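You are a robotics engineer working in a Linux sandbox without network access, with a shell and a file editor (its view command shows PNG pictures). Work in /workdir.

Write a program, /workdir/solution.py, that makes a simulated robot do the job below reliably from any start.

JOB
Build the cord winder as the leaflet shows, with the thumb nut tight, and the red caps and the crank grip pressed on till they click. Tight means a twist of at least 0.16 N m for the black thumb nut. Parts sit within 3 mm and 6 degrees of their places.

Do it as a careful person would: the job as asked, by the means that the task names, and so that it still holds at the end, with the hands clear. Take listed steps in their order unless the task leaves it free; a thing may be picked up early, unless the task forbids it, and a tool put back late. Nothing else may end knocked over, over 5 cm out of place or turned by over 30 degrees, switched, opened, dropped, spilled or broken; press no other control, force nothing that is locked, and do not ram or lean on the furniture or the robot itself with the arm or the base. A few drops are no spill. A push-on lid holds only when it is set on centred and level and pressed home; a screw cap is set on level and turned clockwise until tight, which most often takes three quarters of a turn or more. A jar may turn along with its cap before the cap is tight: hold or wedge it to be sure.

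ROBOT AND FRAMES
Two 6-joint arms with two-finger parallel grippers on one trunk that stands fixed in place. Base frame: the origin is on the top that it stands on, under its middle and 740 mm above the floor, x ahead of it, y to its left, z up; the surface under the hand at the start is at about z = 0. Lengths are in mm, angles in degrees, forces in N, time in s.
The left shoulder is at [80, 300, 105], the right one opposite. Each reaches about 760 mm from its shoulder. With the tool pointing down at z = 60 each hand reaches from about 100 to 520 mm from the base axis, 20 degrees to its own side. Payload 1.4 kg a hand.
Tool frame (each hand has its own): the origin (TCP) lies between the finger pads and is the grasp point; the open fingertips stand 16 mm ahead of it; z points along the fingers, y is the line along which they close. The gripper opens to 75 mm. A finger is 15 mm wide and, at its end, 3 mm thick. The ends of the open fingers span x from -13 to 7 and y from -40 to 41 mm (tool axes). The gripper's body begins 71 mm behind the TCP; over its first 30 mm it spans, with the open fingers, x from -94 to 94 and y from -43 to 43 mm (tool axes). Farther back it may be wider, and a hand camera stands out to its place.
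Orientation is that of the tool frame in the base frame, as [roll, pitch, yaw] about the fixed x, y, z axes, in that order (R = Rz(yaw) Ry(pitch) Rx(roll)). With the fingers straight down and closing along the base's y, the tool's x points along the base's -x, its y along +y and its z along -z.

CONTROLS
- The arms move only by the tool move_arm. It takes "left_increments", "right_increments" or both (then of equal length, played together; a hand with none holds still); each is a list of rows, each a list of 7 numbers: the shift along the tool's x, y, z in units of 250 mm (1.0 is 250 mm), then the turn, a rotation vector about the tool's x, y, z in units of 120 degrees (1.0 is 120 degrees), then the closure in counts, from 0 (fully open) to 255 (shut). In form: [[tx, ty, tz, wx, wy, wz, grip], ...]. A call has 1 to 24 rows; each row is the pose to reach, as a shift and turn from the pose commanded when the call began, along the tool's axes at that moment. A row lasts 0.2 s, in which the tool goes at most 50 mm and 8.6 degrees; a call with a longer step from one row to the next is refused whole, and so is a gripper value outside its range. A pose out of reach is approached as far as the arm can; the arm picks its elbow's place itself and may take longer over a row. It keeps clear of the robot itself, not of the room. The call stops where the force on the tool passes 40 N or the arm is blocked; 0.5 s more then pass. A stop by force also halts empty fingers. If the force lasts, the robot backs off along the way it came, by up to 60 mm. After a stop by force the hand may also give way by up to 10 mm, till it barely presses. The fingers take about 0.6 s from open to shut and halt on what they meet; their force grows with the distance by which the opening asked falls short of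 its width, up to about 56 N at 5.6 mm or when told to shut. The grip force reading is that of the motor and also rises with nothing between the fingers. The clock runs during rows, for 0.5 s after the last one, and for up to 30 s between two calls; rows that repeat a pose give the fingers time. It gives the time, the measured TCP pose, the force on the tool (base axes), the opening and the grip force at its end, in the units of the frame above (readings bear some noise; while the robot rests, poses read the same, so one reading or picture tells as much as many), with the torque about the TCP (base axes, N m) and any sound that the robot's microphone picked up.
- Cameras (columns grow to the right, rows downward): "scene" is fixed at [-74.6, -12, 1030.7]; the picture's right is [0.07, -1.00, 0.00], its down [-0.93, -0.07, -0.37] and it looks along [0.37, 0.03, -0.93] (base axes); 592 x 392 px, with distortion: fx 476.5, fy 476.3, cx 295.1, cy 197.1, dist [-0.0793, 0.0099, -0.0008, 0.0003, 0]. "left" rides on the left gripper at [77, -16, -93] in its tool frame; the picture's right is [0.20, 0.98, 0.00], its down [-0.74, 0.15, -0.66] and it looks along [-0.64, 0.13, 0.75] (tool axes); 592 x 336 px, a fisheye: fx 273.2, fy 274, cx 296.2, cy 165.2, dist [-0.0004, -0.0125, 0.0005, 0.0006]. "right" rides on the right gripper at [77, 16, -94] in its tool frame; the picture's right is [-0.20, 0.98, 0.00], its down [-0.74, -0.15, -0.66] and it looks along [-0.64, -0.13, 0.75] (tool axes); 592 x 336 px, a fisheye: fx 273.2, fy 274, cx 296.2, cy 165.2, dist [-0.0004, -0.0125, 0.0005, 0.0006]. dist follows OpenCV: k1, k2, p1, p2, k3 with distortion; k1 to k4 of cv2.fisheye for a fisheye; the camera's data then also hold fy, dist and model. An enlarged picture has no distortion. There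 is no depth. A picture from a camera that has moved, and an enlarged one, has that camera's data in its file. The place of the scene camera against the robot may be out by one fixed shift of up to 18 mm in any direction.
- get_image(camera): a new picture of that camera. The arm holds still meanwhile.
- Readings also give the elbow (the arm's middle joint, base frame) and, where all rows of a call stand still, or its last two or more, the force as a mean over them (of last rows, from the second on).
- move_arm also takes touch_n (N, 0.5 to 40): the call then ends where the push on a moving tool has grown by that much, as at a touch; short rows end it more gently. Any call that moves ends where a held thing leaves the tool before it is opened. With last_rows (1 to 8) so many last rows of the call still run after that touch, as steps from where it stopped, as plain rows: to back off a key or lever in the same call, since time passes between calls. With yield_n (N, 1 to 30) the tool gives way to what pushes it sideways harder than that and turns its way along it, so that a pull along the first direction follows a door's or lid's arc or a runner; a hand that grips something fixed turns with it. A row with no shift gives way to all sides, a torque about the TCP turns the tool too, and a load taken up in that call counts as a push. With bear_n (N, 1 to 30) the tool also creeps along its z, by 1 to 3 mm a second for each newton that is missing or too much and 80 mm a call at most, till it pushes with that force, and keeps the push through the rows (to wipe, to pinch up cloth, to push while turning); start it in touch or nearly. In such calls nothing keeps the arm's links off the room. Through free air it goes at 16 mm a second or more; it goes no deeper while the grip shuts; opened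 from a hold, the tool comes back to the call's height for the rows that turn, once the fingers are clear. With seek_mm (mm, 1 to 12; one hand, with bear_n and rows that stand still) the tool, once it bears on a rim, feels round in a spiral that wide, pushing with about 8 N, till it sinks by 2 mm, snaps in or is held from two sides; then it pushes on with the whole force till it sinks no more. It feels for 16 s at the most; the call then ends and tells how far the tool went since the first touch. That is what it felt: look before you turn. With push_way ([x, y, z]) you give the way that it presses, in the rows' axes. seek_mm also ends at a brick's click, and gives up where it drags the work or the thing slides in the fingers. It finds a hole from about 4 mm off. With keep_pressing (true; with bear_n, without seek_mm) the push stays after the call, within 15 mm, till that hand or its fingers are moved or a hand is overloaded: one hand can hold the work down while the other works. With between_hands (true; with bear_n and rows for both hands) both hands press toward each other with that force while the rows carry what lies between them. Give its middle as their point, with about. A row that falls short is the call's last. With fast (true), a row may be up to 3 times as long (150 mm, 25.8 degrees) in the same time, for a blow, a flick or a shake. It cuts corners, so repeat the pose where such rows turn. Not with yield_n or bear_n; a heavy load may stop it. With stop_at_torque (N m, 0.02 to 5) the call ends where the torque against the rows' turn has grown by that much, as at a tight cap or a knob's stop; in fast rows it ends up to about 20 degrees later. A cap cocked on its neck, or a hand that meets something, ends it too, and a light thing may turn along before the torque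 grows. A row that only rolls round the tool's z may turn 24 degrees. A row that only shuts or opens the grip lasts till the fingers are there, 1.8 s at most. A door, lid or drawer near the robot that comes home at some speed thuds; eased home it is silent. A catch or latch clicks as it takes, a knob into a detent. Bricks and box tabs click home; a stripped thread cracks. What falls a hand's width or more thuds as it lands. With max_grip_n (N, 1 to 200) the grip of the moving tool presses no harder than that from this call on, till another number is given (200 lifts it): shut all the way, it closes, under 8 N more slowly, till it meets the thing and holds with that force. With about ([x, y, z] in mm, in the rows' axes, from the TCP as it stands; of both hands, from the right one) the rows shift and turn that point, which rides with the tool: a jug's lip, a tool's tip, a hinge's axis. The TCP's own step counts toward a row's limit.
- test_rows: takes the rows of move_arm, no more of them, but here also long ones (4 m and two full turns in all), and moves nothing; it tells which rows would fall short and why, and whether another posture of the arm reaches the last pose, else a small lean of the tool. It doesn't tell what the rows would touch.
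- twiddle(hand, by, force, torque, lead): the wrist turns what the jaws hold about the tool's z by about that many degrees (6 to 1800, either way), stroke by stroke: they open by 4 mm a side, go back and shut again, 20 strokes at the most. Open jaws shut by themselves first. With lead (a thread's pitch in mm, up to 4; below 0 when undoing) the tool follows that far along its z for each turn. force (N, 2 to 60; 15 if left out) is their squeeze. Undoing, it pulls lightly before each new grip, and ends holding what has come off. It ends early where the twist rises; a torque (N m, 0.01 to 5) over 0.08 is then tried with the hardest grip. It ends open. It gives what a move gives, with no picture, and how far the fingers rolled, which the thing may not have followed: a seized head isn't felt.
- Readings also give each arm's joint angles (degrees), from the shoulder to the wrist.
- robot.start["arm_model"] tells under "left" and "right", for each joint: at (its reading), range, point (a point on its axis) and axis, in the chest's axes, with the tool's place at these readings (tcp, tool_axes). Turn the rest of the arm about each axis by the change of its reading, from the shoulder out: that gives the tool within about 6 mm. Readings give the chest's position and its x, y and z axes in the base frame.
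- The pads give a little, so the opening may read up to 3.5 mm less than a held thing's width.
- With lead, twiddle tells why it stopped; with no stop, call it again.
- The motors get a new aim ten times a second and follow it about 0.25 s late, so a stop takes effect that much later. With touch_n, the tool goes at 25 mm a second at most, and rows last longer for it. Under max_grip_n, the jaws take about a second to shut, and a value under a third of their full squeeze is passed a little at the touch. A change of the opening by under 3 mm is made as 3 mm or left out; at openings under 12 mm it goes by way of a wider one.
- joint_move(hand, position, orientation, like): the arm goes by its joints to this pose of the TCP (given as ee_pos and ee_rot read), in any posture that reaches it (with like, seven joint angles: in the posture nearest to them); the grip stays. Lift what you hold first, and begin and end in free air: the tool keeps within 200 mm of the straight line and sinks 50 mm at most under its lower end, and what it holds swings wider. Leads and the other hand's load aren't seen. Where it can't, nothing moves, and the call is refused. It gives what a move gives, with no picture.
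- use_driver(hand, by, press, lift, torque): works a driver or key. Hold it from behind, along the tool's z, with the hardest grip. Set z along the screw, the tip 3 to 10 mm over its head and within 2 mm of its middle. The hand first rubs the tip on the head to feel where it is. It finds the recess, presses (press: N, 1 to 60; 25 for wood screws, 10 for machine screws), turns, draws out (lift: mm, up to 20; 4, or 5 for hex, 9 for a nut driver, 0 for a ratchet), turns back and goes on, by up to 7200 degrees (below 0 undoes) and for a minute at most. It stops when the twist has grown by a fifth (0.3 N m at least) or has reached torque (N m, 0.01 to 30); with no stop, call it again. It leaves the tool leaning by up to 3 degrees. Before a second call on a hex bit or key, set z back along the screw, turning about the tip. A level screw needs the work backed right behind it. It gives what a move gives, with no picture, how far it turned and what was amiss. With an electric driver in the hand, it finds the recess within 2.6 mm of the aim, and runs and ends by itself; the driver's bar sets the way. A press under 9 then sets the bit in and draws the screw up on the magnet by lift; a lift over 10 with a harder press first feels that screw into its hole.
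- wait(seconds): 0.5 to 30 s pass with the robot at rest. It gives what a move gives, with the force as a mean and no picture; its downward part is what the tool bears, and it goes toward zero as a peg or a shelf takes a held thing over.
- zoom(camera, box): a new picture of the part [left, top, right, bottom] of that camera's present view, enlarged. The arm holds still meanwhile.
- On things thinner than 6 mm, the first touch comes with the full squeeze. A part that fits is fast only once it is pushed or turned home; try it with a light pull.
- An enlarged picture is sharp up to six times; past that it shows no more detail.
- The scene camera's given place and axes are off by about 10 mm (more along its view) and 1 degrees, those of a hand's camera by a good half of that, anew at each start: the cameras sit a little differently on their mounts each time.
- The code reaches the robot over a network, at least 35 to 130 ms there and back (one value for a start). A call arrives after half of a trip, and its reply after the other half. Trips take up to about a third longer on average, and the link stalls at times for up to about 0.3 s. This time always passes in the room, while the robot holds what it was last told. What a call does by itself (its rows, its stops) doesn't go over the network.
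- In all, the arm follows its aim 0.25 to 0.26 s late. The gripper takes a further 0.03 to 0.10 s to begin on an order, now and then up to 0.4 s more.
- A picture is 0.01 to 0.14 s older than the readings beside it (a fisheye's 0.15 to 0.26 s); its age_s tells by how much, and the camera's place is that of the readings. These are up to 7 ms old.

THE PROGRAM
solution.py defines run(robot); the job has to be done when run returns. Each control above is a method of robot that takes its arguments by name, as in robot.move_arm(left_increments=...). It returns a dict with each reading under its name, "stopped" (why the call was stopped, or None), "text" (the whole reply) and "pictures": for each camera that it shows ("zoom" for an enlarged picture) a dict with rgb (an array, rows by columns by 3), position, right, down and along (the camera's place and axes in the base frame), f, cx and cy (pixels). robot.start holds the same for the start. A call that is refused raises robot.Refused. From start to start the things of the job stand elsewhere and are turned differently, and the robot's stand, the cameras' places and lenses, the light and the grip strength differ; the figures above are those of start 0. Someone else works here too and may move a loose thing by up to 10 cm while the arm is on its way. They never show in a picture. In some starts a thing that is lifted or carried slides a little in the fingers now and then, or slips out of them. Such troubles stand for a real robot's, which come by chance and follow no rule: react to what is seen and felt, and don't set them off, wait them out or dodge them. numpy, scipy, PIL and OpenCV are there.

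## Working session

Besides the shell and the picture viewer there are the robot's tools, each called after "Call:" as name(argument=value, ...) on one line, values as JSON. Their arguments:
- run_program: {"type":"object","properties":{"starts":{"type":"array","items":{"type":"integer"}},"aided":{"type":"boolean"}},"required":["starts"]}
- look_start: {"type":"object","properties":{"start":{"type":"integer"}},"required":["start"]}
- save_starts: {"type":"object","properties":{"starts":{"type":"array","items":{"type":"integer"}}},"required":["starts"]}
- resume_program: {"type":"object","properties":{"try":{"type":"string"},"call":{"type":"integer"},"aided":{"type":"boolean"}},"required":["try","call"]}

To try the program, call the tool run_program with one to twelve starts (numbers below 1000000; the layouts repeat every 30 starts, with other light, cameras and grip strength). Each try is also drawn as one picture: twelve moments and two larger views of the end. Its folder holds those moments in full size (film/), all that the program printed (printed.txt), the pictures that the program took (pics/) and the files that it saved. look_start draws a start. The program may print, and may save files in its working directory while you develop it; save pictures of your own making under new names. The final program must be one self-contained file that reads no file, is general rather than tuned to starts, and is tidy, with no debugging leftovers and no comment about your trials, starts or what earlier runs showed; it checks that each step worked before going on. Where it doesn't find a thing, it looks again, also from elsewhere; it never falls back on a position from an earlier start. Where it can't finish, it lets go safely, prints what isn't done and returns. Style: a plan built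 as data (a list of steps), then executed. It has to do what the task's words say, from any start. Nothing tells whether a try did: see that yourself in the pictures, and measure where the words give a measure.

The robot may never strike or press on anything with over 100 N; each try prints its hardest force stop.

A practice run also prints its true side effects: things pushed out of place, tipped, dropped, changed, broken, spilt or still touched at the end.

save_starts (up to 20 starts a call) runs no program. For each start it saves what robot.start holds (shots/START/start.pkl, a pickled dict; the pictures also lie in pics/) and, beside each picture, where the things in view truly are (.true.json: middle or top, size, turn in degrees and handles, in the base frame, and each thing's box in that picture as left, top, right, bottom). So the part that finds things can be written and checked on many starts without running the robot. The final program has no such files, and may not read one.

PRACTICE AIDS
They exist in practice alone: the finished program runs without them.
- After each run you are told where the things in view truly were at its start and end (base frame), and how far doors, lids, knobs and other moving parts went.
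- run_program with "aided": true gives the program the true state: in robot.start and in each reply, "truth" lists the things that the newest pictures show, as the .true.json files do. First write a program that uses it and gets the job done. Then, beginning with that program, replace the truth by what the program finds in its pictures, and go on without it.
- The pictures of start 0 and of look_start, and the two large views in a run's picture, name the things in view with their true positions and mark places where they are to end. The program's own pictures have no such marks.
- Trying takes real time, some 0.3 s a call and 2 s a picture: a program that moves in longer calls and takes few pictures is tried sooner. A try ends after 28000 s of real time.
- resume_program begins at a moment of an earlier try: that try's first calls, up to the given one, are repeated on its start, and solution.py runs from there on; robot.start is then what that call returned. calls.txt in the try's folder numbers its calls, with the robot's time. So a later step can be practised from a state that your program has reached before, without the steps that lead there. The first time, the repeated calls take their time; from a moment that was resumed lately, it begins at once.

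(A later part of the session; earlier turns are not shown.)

View /workdir/runs/057_start211/film.png

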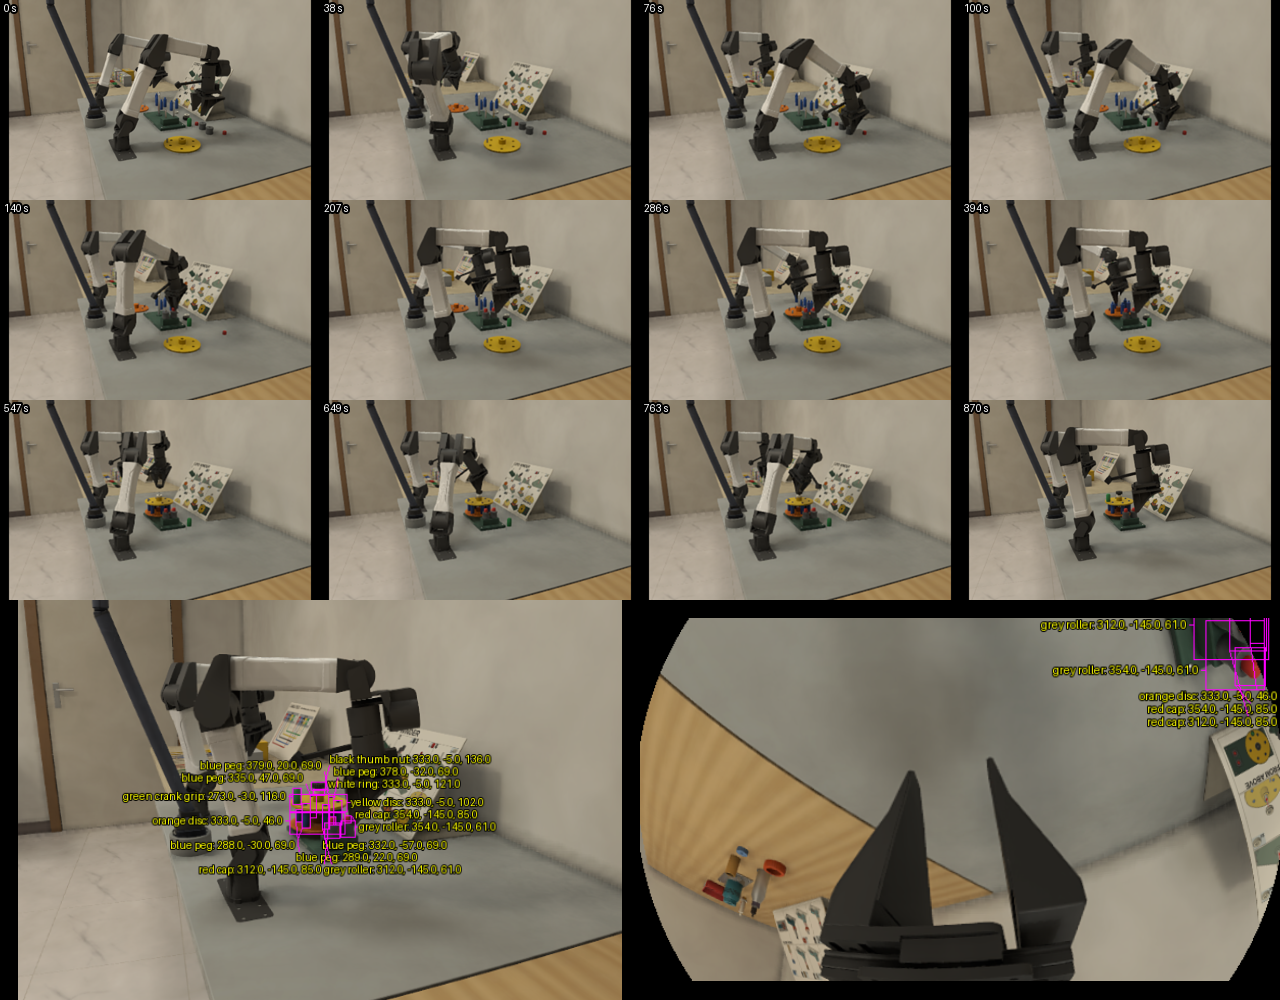

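```bash
cd /workdir && cp -r src old/src_v11 && cp solution.py old/solution_v11.py && grep -n -i "dbg\|truth\|pickle\|open(\|_tb\|trial\|earlier run\|start [0-9]\|TODO\|imwrite\|imread" solution.py; sed -n 1,40p solution.py; grep -n "^ *#" solution.py | cut -c1-170; cat runs/057*/printed.txt | sort | uniq -c
```

```text
"""Builds the cord winder with both arms, guided by the hand cameras.

Each hand camera is first calibrated on its own fingers and each arm on the base plate, whose
middle is the origin of the working frame. Then the steps of PLAN, near the end of this file, are
done in order, each being checked and, if need be, tried again. Lengths are in mm; poses are
4 x 4 matrices.
"""
import math
from functools import cached_property

import cv2
import numpy as np
from scipy.optimize import least_squares
from scipy.spatial import ConvexHull, cKDTree
from scipy.spatial.transform import Rotation

UP = np.array([0.0, 0.0, 1.0])
FAR = 30.0


# ------------------------------------------------------------------ poses

def shift(x=0.0, y=0.0, z=0.0):
    pose = np.eye(4)
    pose[:3, 3] = x, y, z
    return pose


def spin(axis, degrees):
    """A turn about the x (0), y (1) or z (2) axis."""
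    pose = np.eye(4)
    i, j = (axis + 1) % 3, (axis + 2) % 3
    pose[i, i] = pose[j, j] = math.cos(math.radians(degrees))
    pose[j, i] = math.sin(math.radians(degrees))
    pose[i, j] = -pose[j, i]
    return pose


def inverse(pose):
    result = np.eye(4)
21:# ------------------------------------------------------------------ poses
82:# ------------------------------------------------------------------ arm kinematics
132:# ------------------------------------------------------------------ solids
236:# ------------------------------------------------------------------ the things of the job
309:# ------------------------------------------------------------------ the hands
311:# Cross-sections of the finger on the +y side, from its tip to its root.
320:# The web from the back of each finger to its slide, which the camera doesn't see.
339:# ------------------------------------------------------------------ pictures
345:# How much a pixel looks like each colour, from the logarithms of its red and blue over its
346:# green and of its brightness, all against the grey of the table.
547:# How much larger or smaller than its model a solid may look at close range.
638:# ------------------------------------------------------------------ one arm
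640:# How far each joint trails its command while it slides (degrees).
642:# The stiffness of each joint's servo (N m a radian).
644:# How far a joint is sent back before a small move, so that it doesn't stick (degrees).
646:# How far the arm's calibration may go: its stand (shift, turn), joints 2 to 6, the hand (shift, turn)
647:# and the lean of its foot.
868:# ------------------------------------------------------------------ what is on the table
935:# ------------------------------------------------------------------ finding a way
1032:# ------------------------------------------------------------------ calibrating an arm on the plate
1035:# Where to look for the plate (robot's frame, for the left arm), and the views of it that fix the
1036:# arm's calibration: (swing, tilt, height).
1150:# ------------------------------------------------------------------ finding the leaflet and the parts
1294:# Places to look at for loose parts (for the left arm): x, y and the hand's tilt.
1354:# Poses (for the left arm) in which a camera is calibrated on the fingers: the place, the bearing and the tilt.
1379:# ------------------------------------------------------------------ choosing a grasp
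1384:# The hand's tilt and its swing from the arm's own direction that are liked best at each new attempt.
1387:# A fallen part is taken with this tilt, from the side of its top, and put down with the opposite one.
1514:# ------------------------------------------------------------------ taking a part and putting it down
1516:# How far from the shaft a part has to stand for a hand to get at it once the reel is there.
1596:# How far a held part may be from where it is thought to be, along and about axes of which y crosses
1597:# the pads and z is the part's own: in a fresh hold, at a later look, and after a slide.
1739:# ------------------------------------------------------------------ putting a part on its post
1760:# How far the winder may be from where the arm takes it to be: at a first look and at a later one.
1997:# ------------------------------------------------------------------ standing the pegs on their studs
1999:# The opening that takes in a peg which is cocked on its stud, and how much higher than usual it is closed.
2067:# ------------------------------------------------------------------ turning the nut
2148:# ------------------------------------------------------------------ turning the crank to the front
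2151:# The longest stroke, and how far the reel trails the soft arm in a long one (degrees).
2203:# ------------------------------------------------------------------ the plan
     10 The cord winder is built.
```

Call:
run_program(starts=[220,221,222,223,224,225,226,227,228,229])

```text
start 220: the program ran to its end; ended at 938 s after 597 calls; force stops 0; side effects: none; picture: runs/058_start220/film.png
truly, at the start (base frame, mm): orange disc middle [289.0, 231.0, 16.0], turned -86.0 degrees; yellow disc middle [285.0, -308.0, 14.0], turned -115.0 degrees; white ring middle [491.0, 70.0, 5.0], turned -101.0 degrees; white ring middle [432.0, 59.0, 5.0], turned -90.0 degrees; blue peg middle [547.0, 222.0, 31.0], turned -81.0 degrees; blue peg middle [445.0, 221.0, 31.0], turned -116.0 degrees; blue peg middle [402.0, 185.0, 31.0], turned -123.0 degrees; blue peg middle [485.0, 230.0, 31.0], turned -94.0 degrees; blue peg middle [424.0, 128.0, 31.0], turned -116.0 degrees; blue peg middle [382.0, 110.0, 31.0], turned -80.0 degrees; grey roller middle [507.0, -174.0, 15.0], turned -67.0 degrees; grey roller middle [437.0, -284.0, 15.0], turned -110.0 degrees; black thumb nut middle [493.0, -76.0, 9.0], turned -78.0 degrees; green crank grip middle [423.0, -209.0, 20.0], turned -99.0 degrees; red cap middle [491.0, -233.0, 8.0], turned -89.0 degrees; red cap middle [571.0, -333.0, 8.0], turned -63.0 degrees
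truly, at the end (base frame, mm): orange disc middle [333.0, -5.0, 46.0], turned -90.0 degrees; yellow disc middle [333.0, -6.0, 102.0], turned -91.0 degrees; white ring middle [333.0, -5.0, 121.0], turned -126.0 degrees; white ring middle [333.0, -5.0, 25.0], turned -118.0 degrees; blue peg middle [288.0, 20.0, 69.0], turned -168.0 degrees; blue peg middle [378.0, 21.0, 69.0], turned -170.0 degrees; blue peg middle [334.0, -57.0, 69.0], turned -168.0 degrees; blue peg middle [333.0, 46.0, 69.0], turned -104.0 degrees; blue peg middle [289.0, -32.0, 69.0], turned -141.0 degrees; blue peg middle [379.0, -31.0, 69.0], turned -55.0 degrees; grey roller middle [312.0, -145.0, 61.0], turned -70.0 degrees; grey roller middle [354.0, -145.0, 61.0], turned -83.0 degrees; black thumb nut middle [333.0, -5.0, 136.0], turned -48.0 degrees; green crank grip middle [273.0, -5.0, 116.0], turned -64.0 degrees; red cap middle [354.0, -145.0, 85.0], turned -71.0 degrees; red cap middle [312.0, -145.0, 85.0], turned -15.0 degrees
The cord winder is built.

start 221: the program ran to its end; ended at 911 s after 563 calls; force stops 0; side effects: none; picture: runs/058_start221/film.png
truly, at the start (base frame, mm): orange disc middle [262.0, 203.0, 16.0], turned -103.0 degrees; yellow disc middle [272.0, -289.0, 14.0], turned -89.0 degrees; white ring middle [384.0, 133.0, 5.0], turned -91.0 degrees; white ring middle [462.0, 6.0, 5.0], turned -106.0 degrees; blue peg middle [459.0, 241.0, 31.0], turned -114.0 degrees; blue peg middle [417.0, 248.0, 31.0], turned -121.0 degrees; blue peg middle [510.0, 85.0, 31.0], turned -105.0 degrees; blue peg middle [434.0, 186.0, 31.0], turned -70.0 degrees; blue peg middle [516.0, 169.0, 31.0], turned -92.0 degrees; blue peg middle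 [463.0, 133.0, 31.0], turned -123.0 degrees; grey roller middle [460.0, -230.0, 15.0], turned -94.0 degrees; grey roller middle [395.0, -279.0, 15.0], turned -102.0 degrees; black thumb nut middle [437.0, -112.0, 9.0], turned -87.0 degrees; green crank grip middle [487.0, -167.0, 20.0], turned -82.0 degrees; red cap middle [532.0, -244.0, 8.0], turned -94.0 degrees; red cap middle [584.0, -259.0, 8.0], turned -122.0 degrees
truly, at the end (base frame, mm): orange disc middle [333.0, -5.0, 46.0], turned 151.0 degrees; yellow disc middle [333.0, -5.0, 102.0], turned -90.0 degrees; white ring middle [333.0, -5.0, 121.0], turned -173.0 degrees; white ring middle [333.0, -5.0, 25.0], turned -120.0 degrees; blue peg middle [378.0, -31.0, 69.0], turned 121.0 degrees; blue peg middle [334.0, -57.0, 69.0], turned 168.0 degrees; blue peg middle [333.0, 47.0, 69.0], turned 133.0 degrees; blue peg middle [288.0, -31.0, 69.0], turned -170.0 degrees; blue peg middle [378.0, 21.0, 69.0], turned -161.0 degrees; blue peg middle [288.0, 20.0, 69.0], turned 140.0 degrees; grey roller middle [312.0, -145.0, 61.0], turned -92.0 degrees; grey roller middle [354.0, -145.0, 61.0], turned -78.0 degrees; black thumb nut middle [333.0, -5.0, 136.0], turned -96.0 degrees; green crank grip middle [273.0, -5.0, 116.0], turned -126.0 degrees; red cap middle [354.0, -145.0, 85.0], turned -73.0 degrees; red cap middle [312.0, -145.0, 85.0], turned -86.0 degrees
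The cord winder is built.

start 222: the program ran to its end; ended at 904 s after 554 calls; force stops 0; side effects: none; picture: runs/058_start222/film.png
truly, at the start (base frame, mm): orange disc middle [253.0, 195.0, 16.0], turned -101.0 degrees; yellow disc middle [250.0, -352.0, 14.0], turned -122.0 degrees; white ring middle [463.0, 66.0, 5.0], turned -103.0 degrees; white ring middle [450.0, 1.0, 5.0], turned -106.0 degrees; blue peg middle [398.0, 306.0, 31.0], turned -82.0 degrees; blue peg middle [446.0, 204.0, 31.0], turned -82.0 degrees; blue peg middle [403.0, 130.0, 31.0], turned -59.0 degrees; blue peg middle [491.0, 300.0, 31.0], turned -81.0 degrees; blue peg middle [461.0, 113.0, 31.0], turned -118.0 degrees; blue peg middle [447.0, 164.0, 31.0], turned -82.0 degrees; grey roller middle [395.0, -222.0, 15.0], turned -90.0 degrees; grey roller middle [413.0, -339.0, 15.0], turned -95.0 degrees; black thumb nut middle [489.0, -119.0, 9.0], turned -98.0 degrees; green crank grip middle [498.0, -170.0, 20.0], turned -84.0 degrees; red cap middle [468.0, -304.0, 8.0], turned -126.0 degrees; red cap middle [454.0, -203.0, 8.0], turned -77.0 degrees
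truly, at the end (base frame, mm): orange disc middle [333.0, -5.0, 46.0], turned -150.0 degrees; yellow disc middle [332.0, -5.0, 102.0], turned -91.0 degrees; white ring middle [333.0, -5.0, 121.0], turned 178.0 degrees; white ring middle [333.0, -5.0, 25.0], turned -117.0 degrees; blue peg middle [333.0, -57.0, 69.0], turned -150.0 degrees; blue peg middle [378.0, -31.0, 69.0], turned 151.0 degrees; blue peg middle [288.0, -31.0, 69.0], turned -152.0 degrees; blue peg middle [378.0, 21.0, 69.0], turned -164.0 degrees; blue peg middle [332.0, 46.0, 69.0], turned 177.0 degrees; blue peg middle [288.0, 20.0, 69.0], turned -175.0 degrees; grey roller middle [354.0, -145.0, 61.0], turned -106.0 degrees; grey roller middle [312.0, -145.0, 61.0], turned -77.0 degrees; black thumb nut middle [333.0, -5.0, 136.0], turned -103.0 degrees; green crank grip middle [272.0, -4.0, 116.0], turned -114.0 degrees; red cap middle [312.0, -145.0, 85.0], turned -94.0 degrees; red cap middle [354.0, -145.0, 85.0], turned -63.0 degrees
The cord winder is built.

start 223: the program ran to its end; ended at 912 s after 563 calls; force stops 1, the hardest at 40 N; side effects: none; picture: runs/058_start223/film.png
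truly, at the start (base frame, mm): orange disc middle [308.0, 242.0, 16.0], turned -82.0 degrees; yellow disc middle [273.0, -357.0, 14.0], turned -54.0 degrees; white ring middle [512.0, 24.0, 5.0], turned -112.0 degrees; white ring middle [450.0, 58.0, 5.0], turned -89.0 degrees; blue peg middle [425.0, 291.0, 31.0], turned -113.0 degrees; blue peg middle [375.0, 123.0, 31.0], turned -60.0 degrees; blue peg middle [503.0, 81.0, 31.0], turned -126.0 degrees; blue peg middle [483.0, 256.0, 31.0], turned -79.0 degrees; blue peg middle [423.0, 124.0, 31.0], turned -119.0 degrees; blue peg middle [425.0, 171.0, 31.0], turned -91.0 degrees; grey roller middle [467.0, -258.0, 15.0], turned -75.0 degrees; grey roller middle [433.0, -350.0, 15.0], turned -87.0 degrees; black thumb nut middle [462.0, -116.0, 9.0], turned -77.0 degrees; green crank grip middle [513.0, -108.0, 20.0], turned -73.0 degrees; red cap middle [479.0, -175.0, 8.0], turned -100.0 degrees; red cap middle [421.0, -237.0, 8.0], turned -95.0 degrees
truly, at the end (base frame, mm): orange disc middle [333.0, -5.0, 46.0], turned 151.0 degrees; yellow disc middle [333.0, -5.0, 102.0], turned -90.0 degrees; white ring middle [333.0, -5.0, 121.0], turned 122.0 degrees; white ring middle [333.0, -5.0, 25.0], turned -95.0 degrees; blue peg middle [288.0, 20.0, 69.0], turned 64.0 degrees; blue peg middle [289.0, -32.0, 69.0], turned -152.0 degrees; blue peg middle [378.0, 22.0, 69.0], turned 46.0 degrees; blue peg middle [379.0, -30.0, 69.0], turned 151.0 degrees; blue peg middle [332.0, 47.0, 69.0], turned 99.0 degrees; blue peg middle [335.0, -57.0, 69.0], turned 107.0 degrees; grey roller middle [312.0, -145.0, 61.0], turned -67.0 degrees; grey roller middle [354.0, -145.0, 61.0], turned -49.0 degrees; black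 thumb nut middle [333.0, -5.0, 136.0], turned -73.0 degrees; green crank grip middle [273.0, -5.0, 116.0], turned 174.0 degrees; red cap middle [312.0, -145.0, 85.0], turned -84.0 degrees; red cap middle [354.0, -145.0, 85.0], turned -76.0 degrees
crank to the front: the right arm was stopped: stopped in row 2 (right hand): the force on the tool passed its limit at 40 N (the readings are from after the stop); the commanded pose is now the measured one
The cord winder is built.

start 224: the program ran to its end; ended at 869 s after 562 calls; force stops 0; side effects: none; picture: runs/058_start224/film.png
truly, at the start (base frame, mm): orange disc middle [270.0, 211.0, 16.0], turned -65.0 degrees; yellow disc middle [254.0, -352.0, 14.0], turned -88.0 degrees; white ring middle [450.0, 35.0, 5.0], turned -72.0 degrees; white ring middle [445.0, -38.0, 5.0], turned -95.0 degrees; blue peg middle [457.0, 227.0, 31.0], turned -90.0 degrees; blue peg middle [403.0, 110.0, 31.0], turned -94.0 degrees; blue peg middle [500.0, 15.0, 31.0], turned -86.0 degrees; blue peg middle [501.0, 271.0, 31.0], turned -110.0 degrees; blue peg middle [460.0, 173.0, 31.0], turned -105.0 degrees; blue peg middle [449.0, 108.0, 31.0], turned -83.0 degrees; grey roller middle [522.0, -170.0, 15.0], turned -51.0 degrees; grey roller middle [423.0, -355.0, 15.0], turned -96.0 degrees; black thumb nut middle [473.0, -89.0, 9.0], turned -90.0 degrees; green crank grip middle [444.0, -196.0, 20.0], turned -109.0 degrees; red cap middle [545.0, -233.0, 8.0], turned -103.0 degrees; red cap middle [389.0, -224.0, 8.0], turned -123.0 degrees
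truly, at the end (base frame, mm): orange disc middle [333.0, -5.0, 46.0], turned -149.0 degrees; yellow disc middle [333.0, -5.0, 102.0], turned -90.0 degrees; white ring middle [333.0, -5.0, 121.0], turned -172.0 degrees; white ring middle [333.0, -5.0, 25.0], turned -86.0 degrees; blue peg middle [288.0, -32.0, 69.0], turned 159.0 degrees; blue peg middle [334.0, -57.0, 69.0], turned -129.0 degrees; blue peg middle [331.0, 47.0, 69.0], turned -145.0 degrees; blue peg middle [377.0, 22.0, 69.0], turned 170.0 degrees; blue peg middle [378.0, -30.0, 69.0], turned 141.0 degrees; blue peg middle [287.0, 20.0, 69.0], turned -171.0 degrees; grey roller middle [312.0, -145.0, 61.0], turned -54.0 degrees; grey roller middle [354.0, -145.0, 61.0], turned -57.0 degrees; black thumb nut middle [333.0, -5.0, 136.0], turned -99.0 degrees; green crank grip middle [273.0, -5.0, 116.0], turned -139.0 degrees; red cap middle [312.0, -145.0, 85.0], turned -78.0 degrees; red cap middle [354.0, -145.0, 85.0], turned -107.0 degrees
The cord winder is built.

start 225: the program ran to its end; ended at 950 s after 621 calls; force stops 0; side effects: none; picture: runs/058_start225/film.png
truly, at the start (base frame, mm): orange disc middle [225.0, 213.0, 16.0], turned -128.0 degrees; yellow disc middle [292.0, -306.0, 14.0], turned -80.0 degrees; white ring middle [428.0, 81.0, 5.0], turned -127.0 degrees; white ring middle [452.0, -8.0, 5.0], turned -76.0 degrees; blue peg middle [432.0, 296.0, 31.0], turned -91.0 degrees; blue peg middle [435.0, 224.0, 31.0], turned -110.0 degrees; blue peg middle [512.0, 68.0, 31.0], turned -88.0 degrees; blue peg middle [393.0, 137.0, 31.0], turned -103.0 degrees; blue peg middle [490.0, 251.0, 31.0], turned -90.0 degrees; blue peg middle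 [502.0, -14.0, 31.0], turned -66.0 degrees; grey roller middle [429.0, -216.0, 15.0], turned -99.0 degrees; grey roller middle [436.0, -377.0, 15.0], turned -87.0 degrees; black thumb nut middle [486.0, -92.0, 9.0], turned -60.0 degrees; green crank grip middle [429.0, -167.0, 20.0], turned -94.0 degrees; red cap middle [483.0, -146.0, 8.0], turned -69.0 degrees; red cap middle [500.0, -351.0, 8.0], turned -117.0 degrees
truly, at the end (base frame, mm): orange disc middle [333.0, -5.0, 46.0], turned 151.0 degrees; yellow disc middle [333.0, -5.0, 102.0], turned -90.0 degrees; white ring middle [333.0, -5.0, 25.0], turned -153.0 degrees; white ring middle [333.0, -5.0, 121.0], turned -153.0 degrees; blue peg middle [288.0, -31.0, 69.0], turned 145.0 degrees; blue peg middle [378.0, -30.0, 69.0], turned 139.0 degrees; blue peg middle [377.0, 22.0, 69.0], turned -134.0 degrees; blue peg middle [333.0, -57.0, 69.0], turned -146.0 degrees; blue peg middle [287.0, 21.0, 69.0], turned 169.0 degrees; blue peg middle [332.0, 47.0, 69.0], turned -127.0 degrees; grey roller middle [354.0, -145.0, 61.0], turned -84.0 degrees; grey roller middle [312.0, -145.0, 61.0], turned -63.0 degrees; black thumb nut middle [333.0, -5.0, 136.0], turned 55.0 degrees; green crank grip middle [273.0, -4.0, 116.0], turned -134.0 degrees; red cap middle [312.0, -145.0, 85.0], turned -67.0 degrees; red cap middle [354.0, -145.0, 85.0], turned -80.0 degrees
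orange disc: the left arm was stopped: stopped in row 3 (left hand): the held thing left the tool; the commanded pose is now the measured one
blue peg 6: the black thumb nut isn't where it was
yellow disc: the right arm was stopped: stopped in row 4 (right hand): the held thing left the tool; the commanded pose is now the measured one
thumb nut on the shaft: the black thumb nut had to be moved to get a good hold of it
The cord winder is built.

start 226: the program ran to its end; ended at 832 s after 559 calls; force stops 0; side effects: none; picture: runs/058_start226/film.png
truly, at the start (base frame, mm): orange disc middle [293.0, 233.0, 16.0], turned -122.0 degrees; yellow disc middle [230.0, -324.0, 14.0], turned -112.0 degrees; white ring middle [508.0, -25.0, 5.0], turned -99.0 degrees; white ring middle [461.0, 32.0, 5.0], turned -92.0 degrees; blue peg middle [428.0, 259.0, 31.0], turned -78.0 degrees; blue peg middle [462.0, 179.0, 31.0], turned -65.0 degrees; blue peg middle [454.0, 137.0, 31.0], turned -94.0 degrees; blue peg middle [572.0, 182.0, 31.0], turned -106.0 degrees; blue peg middle [514.0, 235.0, 31.0], turned -66.0 degrees; blue peg middle [532.0, 156.0, 31.0], turned -112.0 degrees; grey roller middle [448.0, -236.0, 15.0], turned -71.0 degrees; grey roller middle [385.0, -358.0, 15.0], turned -111.0 degrees; black thumb nut middle [465.0, -89.0, 9.0], turned -71.0 degrees; green crank grip middle [384.0, -253.0, 20.0], turned -123.0 degrees; red cap middle [397.0, -306.0, 8.0], turned -86.0 degrees; red cap middle [436.0, -355.0, 8.0], turned -110.0 degrees
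truly, at the end (base frame, mm): orange disc middle [333.0, -5.0, 46.0], turned 152.0 degrees; yellow disc middle [333.0, -5.0, 102.0], turned -90.0 degrees; white ring middle [333.0, -5.0, 121.0], turned -152.0 degrees; white ring middle [333.0, -5.0, 25.0], turned -121.0 degrees; blue peg middle [334.0, -57.0, 69.0], turned -118.0 degrees; blue peg middle [288.0, -32.0, 69.0], turned -153.0 degrees; blue peg middle [378.0, -30.0, 69.0], turned 163.0 degrees; blue peg middle [331.0, 47.0, 69.0], turned 114.0 degrees; blue peg middle [287.0, 20.0, 69.0], turned -170.0 degrees; blue peg middle [377.0, 22.0, 69.0], turned -171.0 degrees; grey roller middle [312.0, -145.0, 61.0], turned -66.0 degrees; grey roller middle [354.0, -145.0, 61.0], turned -74.0 degrees; black thumb nut middle [333.0, -5.0, 136.0], turned -73.0 degrees; green crank grip middle [273.0, -6.0, 116.0], turned -149.0 degrees; red cap middle [354.0, -145.0, 85.0], turned -55.0 degrees; red cap middle [312.0, -145.0, 85.0], turned -68.0 degrees
grey roller 1: the grey roller isn't where it was
The cord winder is built.

start 227: the program ran to its end; ended at 164 s after 132 calls; force stops 0; side effects: none; picture: runs/058_start227/film.png
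truly, at the start (base frame, mm): orange disc middle [191.0, 142.0, 16.0], turned -100.0 degrees; yellow disc middle [301.0, -315.0, 14.0], turned -116.0 degrees; white ring middle [440.0, 59.0, 5.0], turned -109.0 degrees; white ring middle [494.0, -38.0, 5.0], turned -81.0 degrees; blue peg middle [416.0, 282.0, 31.0], turned -110.0 degrees; blue peg middle [379.0, 205.0, 31.0], turned -66.0 degrees; blue peg middle [350.0, 122.0, 31.0], turned -64.0 degrees; blue peg middle [450.0, 161.0, 31.0], turned -72.0 degrees; blue peg middle [447.0, 219.0, 31.0], turned -78.0 degrees; blue peg middle [499.0, 99.0, 31.0], turned -112.0 degrees; grey roller middle [437.0, -263.0, 15.0], turned -107.0 degrees; grey roller middle [468.0, -320.0, 15.0], turned -93.0 degrees; black thumb nut middle [493.0, -99.0, 9.0], turned -84.0 degrees; green crank grip middle [493.0, -146.0, 20.0], turned -80.0 degrees; red cap middle [599.0, -173.0, 8.0], turned -122.0 degrees; red cap middle [519.0, -267.0, 8.0], turned -111.0 degrees
truly, at the end (base frame, mm): orange disc middle [191.0, 142.0, 16.0], turned -100.0 degrees; yellow disc middle [301.0, -315.0, 14.0], turned -116.0 degrees; white ring middle [440.0, 59.0, 5.0], turned -109.0 degrees; white ring middle [494.0, -38.0, 5.0], turned -81.0 degrees; blue peg middle [416.0, 282.0, 31.0], turned -110.0 degrees; blue peg middle [379.0, 205.0, 31.0], turned -66.0 degrees; blue peg middle [350.0, 122.0, 31.0], turned -64.0 degrees; blue peg middle [450.0, 161.0, 31.0], turned -72.0 degrees; blue peg middle [447.0, 219.0, 31.0], turned -78.0 degrees; blue peg middle [499.0, 99.0, 31.0], turned -112.0 degrees; grey roller middle [354.0, -145.0, 61.0], turned -86.0 degrees; grey roller middle [312.0, -145.0, 61.0], turned -80.0 degrees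; black thumb nut middle [493.0, -99.0, 9.0], turned -84.0 degrees; green crank grip middle [493.0, -146.0, 20.0], turned -80.0 degrees; red cap middle [599.0, -173.0, 8.0], turned -122.0 degrees; red cap middle [354.0, -145.0, 85.0], turned -88.0 degrees
red cap 2: the red cap has been moved
red cap 2: no hand can take the red cap
red cap 2: no hand can take the red cap
red cap 2: no hand can take the red cap
red cap 2: no hand can take the red cap
red cap 2: no hand can take the red cap
red cap 2: no hand can take the red cap
red cap 2: no hand can take the red cap
red cap 2: no hand can take the red cap
red cap 2: no hand can take the red cap
Not done: red cap 2, lower white ring, orange disc, blue peg 1, blue peg 2, blue peg 3, blue peg 4, blue peg 5, blue peg 6, all pegs upright, yellow disc, upper white ring, thumb nut on the shaft, thumb nut tight, green crank grip, crank to the front

start 228: the program ran to its end; ended at 912 s after 581 calls; force stops 0; side effects: none; picture: runs/058_start228/film.png
truly, at the start (base frame, mm): orange disc middle [196.0, 143.0, 16.0], turned -60.0 degrees; yellow disc middle [202.0, -321.0, 14.0], turned -90.0 degrees; white ring middle [507.0, 18.0, 5.0], turned -106.0 degrees; white ring middle [447.0, 20.0, 5.0], turned -124.0 degrees; blue peg middle [374.0, 136.0, 31.0], turned -112.0 degrees; blue peg middle [382.0, 208.0, 31.0], turned -98.0 degrees; blue peg middle [514.0, 85.0, 31.0], turned -68.0 degrees; blue peg middle [475.0, 317.0, 31.0], turned -82.0 degrees; blue peg middle [468.0, 252.0, 31.0], turned -81.0 degrees; blue peg middle [486.0, 191.0, 31.0], turned -69.0 degrees; grey roller middle [427.0, -266.0, 15.0], turned -104.0 degrees; grey roller middle [404.0, -342.0, 15.0],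 turned -70.0 degrees; black thumb nut middle [500.0, -74.0, 9.0], turned -68.0 degrees; green crank grip middle [488.0, -190.0, 20.0], turned -124.0 degrees; red cap middle [443.0, -211.0, 8.0], turned -110.0 degrees; red cap middle [524.0, -274.0, 8.0], turned -104.0 degrees
truly, at the end (base frame, mm): orange disc middle [332.0, -5.0, 46.0], turned 152.0 degrees; yellow disc middle [332.0, -5.0, 102.0], turned -89.0 degrees; white ring middle [333.0, -5.0, 121.0], turned 126.0 degrees; white ring middle [333.0, -5.0, 25.0], turned -142.0 degrees; blue peg middle [287.0, 20.0, 69.0], turned 90.0 degrees; blue peg middle [288.0, -32.0, 69.0], turned 149.0 degrees; blue peg middle [377.0, 22.0, 69.0], turned 106.0 degrees; blue peg middle [331.0, 47.0, 69.0], turned 108.0 degrees; blue peg middle [334.0, -57.0, 69.0], turned 103.0 degrees; blue peg middle [378.0, -29.0, 69.0], turned 171.0 degrees; grey roller middle [312.0, -145.0, 61.0], turned -112.0 degrees; grey roller middle [354.0, -145.0, 61.0], turned -34.0 degrees; black thumb nut middle [333.0, -5.0, 136.0], turned -40.0 degrees; green crank grip middle [272.0, -6.0, 116.0], turned 139.0 degrees; red cap middle [354.0, -145.0, 85.0], turned -95.0 degrees; red cap middle [312.0, -145.0, 85.0], turned -72.0 degrees
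grey roller 2: the grey roller isn't where it was
The cord winder is built.

start 229: the program ran to its end; ended at 876 s after 568 calls; force stops 0; side effects: none; picture: runs/058_start229/film.png
truly, at the start (base frame, mm): orange disc middle [327.0, 195.0, 16.0], turned -97.0 degrees; yellow disc middle [270.0, -335.0, 14.0], turned -111.0 degrees; white ring middle [442.0, 52.0, 5.0], turned -81.0 degrees; white ring middle [435.0, -26.0, 5.0], turned -77.0 degrees; blue peg middle [462.0, 233.0, 31.0], turned -82.0 degrees; blue peg middle [451.0, 195.0, 31.0], turned -85.0 degrees; blue peg middle [453.0, 150.0, 31.0], turned -82.0 degrees; blue peg middle [478.0, 276.0, 31.0], turned -88.0 degrees; blue peg middle [514.0, 200.0, 31.0], turned -114.0 degrees; blue peg middle [503.0, 0.0, 31.0], turned -87.0 degrees; grey roller middle [505.0, -148.0, 15.0], turned -83.0 degrees; grey roller middle [565.0, -294.0, 15.0], turned -101.0 degrees; black thumb nut middle [449.0, -82.0, 9.0], turned -109.0 degrees; green crank grip middle [408.0, -235.0, 20.0], turned -94.0 degrees; red cap middle [430.0, -326.0, 8.0], turned -100.0 degrees; red cap middle [509.0, -218.0, 8.0], turned -78.0 degrees
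truly, at the end (base frame, mm): orange disc middle [333.0, -5.0, 46.0], turned -150.0 degrees; yellow disc middle [333.0, -5.0, 102.0], turned -91.0 degrees; white ring middle [333.0, -5.0, 25.0], turned -118.0 degrees; white ring middle [333.0, -5.0, 121.0], turned -65.0 degrees; blue peg middle [333.0, -57.0, 69.0], turned -135.0 degrees; blue peg middle [378.0, -31.0, 69.0], turned -76.0 degrees; blue peg middle [288.0, -31.0, 69.0], turned -115.0 degrees; blue peg middle [379.0, 20.0, 69.0], turned -157.0 degrees; blue peg middle [334.0, 47.0, 69.0], turned -125.0 degrees; blue peg middle [289.0, 21.0, 69.0], turned -84.0 degrees; grey roller middle [354.0, -145.0, 61.0], turned -72.0 degrees; grey roller middle [312.0, -145.0, 61.0], turned -79.0 degrees; black thumb nut middle [333.0, -5.0, 136.0], turned -130.0 degrees; green crank grip middle [273.0, -4.0, 116.0], turned -50.0 degrees; red cap middle [354.0, -145.0, 85.0], turned -68.0 degrees; red cap middle [312.0, -145.0, 85.0], turned -56.0 degrees
The cord winder is built.
```

View /workdir/runs/058_start227/film.png

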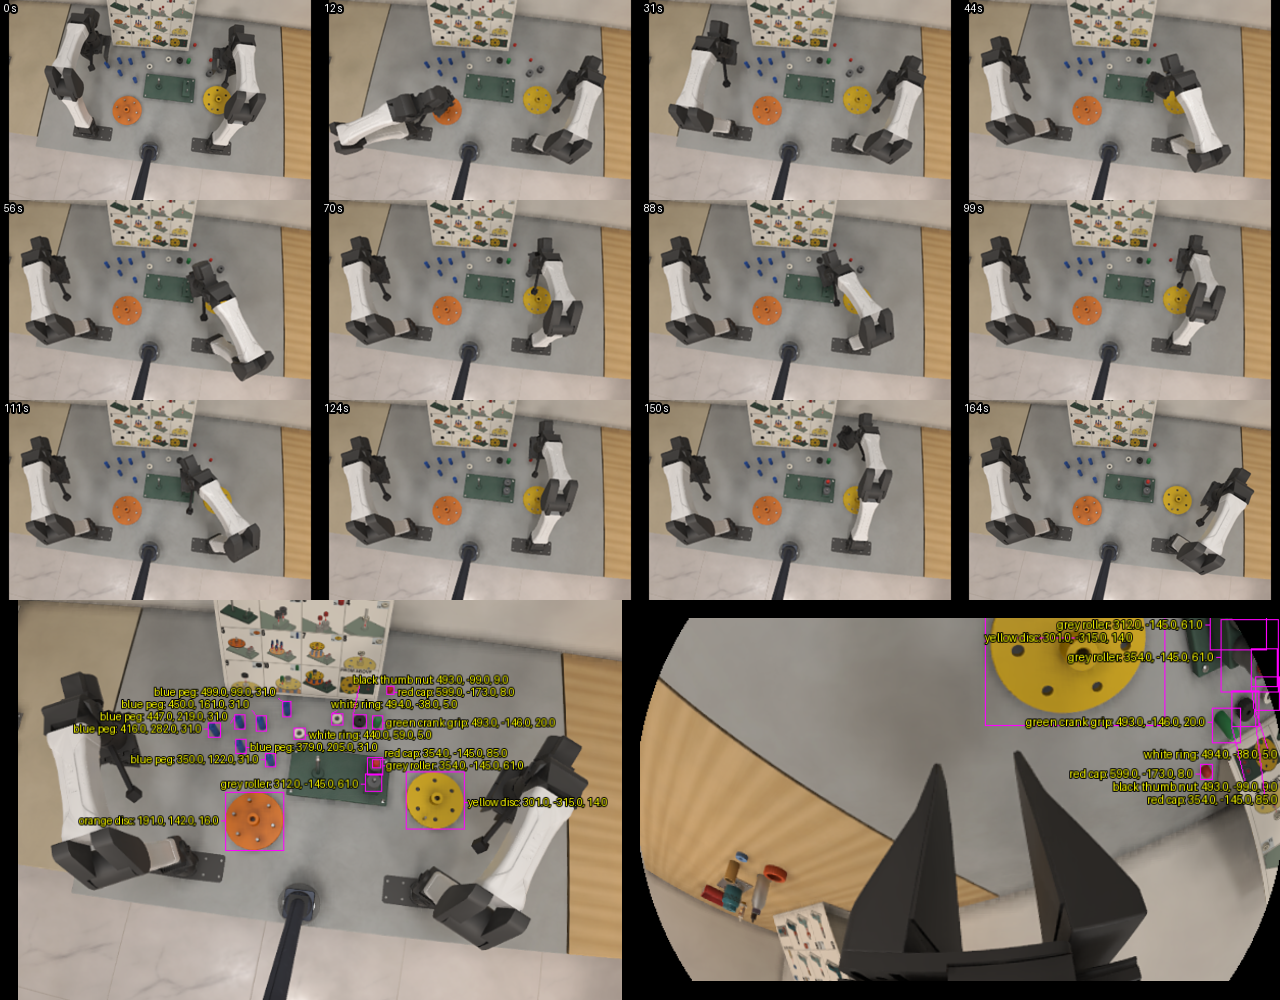

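```bash
cd /workdir && cat src/g_grasp.py; tail -22 runs/058_start227/calls.txt; tail -45 runs/058_start223/calls.txt | tr '\n' ';'
```

```text
# ------------------------------------------------------------------ choosing a grasp

PINCH, FINGERTIP = 11.0, 16.0
HOVER, ABOVE, GAP = 50.0, 22.0, 6.0
PICK_PLAY, RELEASE_PLAY = 13.0, 8.0
# The hand's tilt and its swing from the arm's own direction that are liked best at each new attempt.
MANNERS = [(20, 0), (27, 20), (20, -20), (14, 0), (27, -30), (20, 30)]
TILTS, BACKWARD_TILTS = (7, 14, 20, 27, 34, 41), (0, -7, -14, -21)
# A fallen part is taken with this tilt, from the side of its top, and put down with the opposite one.
RIGHTING_TILT = 45


class Step:
    """One thing to be done with a part at a post, which stands at a place on the plate or on a carrier.

    gates: the heights at which the part may catch on its way down, the first being the post's end,
    each with how well the part has to be centred there; seat: the height of its foot at the end.
    """

    def __init__(self, name, action, kind, carrier, at, gates, seat):
        self.name, self.action, self.kind, self.carrier = name, action, kind, carrier
        self.at, self.gates, self.top, self.seat = at, gates, gates[0][0], seat

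    def pose(self, table, height):
        """The pose of the part with its foot at this height on the post."""
        return (table.fitted(self.carrier)[0].pose if self.carrier else np.eye(4)) @ shift(*self.at, height)


def grasp_pose(foot, kind, bearing, tilt):
    """The tool as it holds an upright part whose foot is at the given point."""
    corner = (FINGERTIP - PINCH) * math.cos(math.radians(tilt)) + 6 * abs(math.sin(math.radians(tilt)))
    return hand_pose(foot + UP * (kind.tips + corner), bearing, tilt) @ shift(z=-PINCH)


def ease(arm, tools, opening, cloud):
    """How comfortably the hand takes these poses: 0 with room to spare, -99 not at all."""
    joints = [arm.joints_for(tool) for tool in tools]
    room, reaches = min(map(joint_room, joints)), [arm.reach_to(tool[:3, 3]) for tool in tools]
    if room < 1.5 or min(reaches) < 120:
        return -99.0
    cloud = cloud[cloud[:, 2] > min(lowest_point(arm, q, opening) for q in joints) - 1]
    backs = [body.corners()[:, 2].min() for tool in tools for body in hand_bodies(arm, tool, opening)[2:]]
    free = min(*backs, *(clearance(arm, q, opening, cloud) for q in joints))
    if free < 1.5 or not arm.unfolded(joints):
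        return -99.0
    return 1.5 * min(free - 8, 0) + 0.5 * min(room - 6, 0) + 0.06 * min(500 - max(reaches), 0)


def sight_room(camera, point, cloud):
    """How far the line of sight to the point passes from the things that rise above it."""
    cloud = cloud[(cloud[:, 2] > point[2] + 2) & (np.linalg.norm(cloud - point, axis=1) < 150)] - point
    way = unit(camera - point)
    return np.linalg.norm(cloud - np.outer(np.maximum(cloud @ way, 0), way), axis=1).min(initial=FAR)


def best_bearing(liked, rate, bearings=None):
    """The best rating and its bearing; the farther from the liked one, the worse."""
    best = (-99.0, liked)
    for bearing in sorted(liked + np.arange(-100, 101, 10) if bearings is None else bearings,
                          key=lambda bearing: abs(wrap(bearing - liked))):
        cost = (wrap(bearing - liked) / 45) ** 2
        if -cost > best[0]:
            best = max(best, (rate(bearing) - cost, bearing))
    return best


def lowest_hold(step):
    """The height down to which the hand can take the part before the post's end meets its palm."""
    return max(step.seat, step.top - step.kind.tips - 66)


def wanted_yaw(table, kind):
    """The turn of a disc in its place: the crank toward the robot, the holes over the pegs."""
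    return wrap(heading(table.fitted(ORANGE)[0].pose[:2, 0]), 60) if kind is YELLOW else 0.0


class Grasp:
    """How one arm takes a part and, for a step, brings it to its post: a tilt, and a bearing at each end."""

    def __init__(self, arm, table, part, step, tilt, swing):
        self.arm, self.part, self.tilt, self.cloud = arm, part, tilt, table.cloud([part])
        along = heading(part.pose[:2, 0]) + np.array([180] if tilt == RIGHTING_TILT else [180, 0])
        self.rating, self.pick_bearing = best_bearing(
            arm.bearing_to(part.middle) + swing, self.rate_pick, along if part.kind.lying else None)
        if step and self.rating > -99:
            turn = wanted_yaw(table, part.kind) - heading(part.pose[:2, 0])
            bearings = self.pick_bearing + turn + np.arange(0, 360, 60) if part.kind.marks else None
            rating, self.place_bearing = best_bearing(
                arm.bearing_to(step.pose(table, 0)[:3, 3]) + swing,
                lambda bearing: self.rate_place(table, step, bearing, turn), bearings)
            self.rating += rating

    def pick_pose(self, foot, bearing):
        """The tool as it takes the part, leaning along with it."""
        leaning = motion(np.r_[0, 0, 0, aligning(UP, self.part.pose[:3, 2])], foot)
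        return leaning @ grasp_pose(foot, self.part.kind, bearing, self.tilt)

    def rate_pick(self, bearing):
        tool = self.pick_pose(self.part.pose[:3, 3], bearing)
        tools = [tool @ shift(z=-back) for back in (0, HOVER / 2, HOVER)] + [shift(z=30) @ tool]
        return ease(self.arm, tools, self.part.kind.width + PICK_PLAY, self.cloud)

    def rate_place(self, table, step, bearing, turn):
        tools = [grasp_pose(step.pose(table, height)[:3, 3], step.kind, bearing, self.tilt)
                 for height in (lowest_hold(step), step.top + ABOVE)]
        room = sight_room((tools[1] @ self.arm.mount)[:3, 3], step.pose(table, step.top)[:3, 3], self.cloud)
        askew = step.kind is YELLOW and abs(wrap(bearing - self.pick_bearing - turn)) > 1
        return ease(self.arm, tools, step.kind.width + RELEASE_PLAY, self.cloud) + 0.2 * min(room - 25, 0) - 1.2 * askew


def tilts_for(part, step, liked):
    """The tilts with which the part may be taken, each with its cost, the best liked first."""
    tilts = sorted(TILTS if step else TILTS + BACKWARD_TILTS, key=lambda tilt: abs(tilt - liked - 2))
    costs = [(tilt, ((tilt - liked) / 12) ** 2 + 12 * part.fallen) for tilt in tilts]
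    if part.fallen:
        return [] if step else [(RIGHTING_TILT, 0)] + costs
    return costs


def choose_grasp(arms, table, parts, step, attempt):
    """The easiest way to take one of the parts, for the step or just to set it aside; None if there is none."""
    options = sorted(((arm, part) for part in parts for arm in arms),
                     key=lambda option: option[0].reach_to(option[1].middle))
    (liked, swing), best = MANNERS[attempt % len(MANNERS)], None
    for arm, part in options:
        for tilt, cost in tilts_for(part, step, liked):
            grasp = Grasp(arm, table, part, step, tilt, swing)
            grasp.rating -= cost
            if best is None or grasp.rating > best.rating:
                best = grasp
            if best.rating > -2.5:
                return best
    return best if best and best.rating > -45 else None
111 128.6 s move_arm
112 130.4 s move_arm
113 130.5 s zoom
114 134.1 s move_arm
115 134.3 s zoom
116 135.7 s move_arm
117 135.9 s zoom
118 138.1 s move_arm
119 139.2 s move_arm
120 141.2 s move_arm
121 142.6 s move_arm
122 143.7 s move_arm
123 144.7 s move_arm
124 146.4 s move_arm
125 146.5 s zoom
126 147.1 s test_rows
127 150.0 s move_arm
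128 151.1 s move_arm
129 151.2 s zoom
130 153.0 s move_arm
131 153.1 s zoom
132 164.1 s move_arm
519 842.3 s move_arm;520 842.5 s zoom;521 845.0 s move_arm;522 847.0 s move_arm;523 848.3 s move_arm;524 850.3 s move_arm;525 851.7 s move_arm;526 853.2 s move_arm;527 854.6 s move_arm;528 855.8 s move_arm;529 857.0 s move_arm;530 859.1 s move_arm;531 859.2 s zoom;532 861.6 s move_arm;533 862.8 s move_arm;534 862.9 s zoom;535 864.8 s move_arm;536 866.4 s move_arm;537 868.3 s move_arm;538 873.7 s move_arm;539 874.5 s move_arm;540 875.5 s move_arm;541 876.8 s move_arm;542 878.4 s move_arm;543 878.5 s zoom;544 882.1 s move_arm;545 883.1 s move_arm;546 883.2 s zoom;547 885.3 s move_arm;548 886.9 s move_arm;549 888.9 s move_arm;550 889.8 s move_arm;551 891.0 s move_arm;552 892.0 s move_arm;553 893.1 s move_arm;554 893.2 s zoom;555 895.3 s move_arm;556 896.9 s move_arm;557 898.7 s move_arm;558 902.7 s move_arm;559 903.8 s move_arm;560 905.0 s move_arm;561 906.7 s move_arm;562 906.8 s zoom;563 912.0 s move_arm;
```

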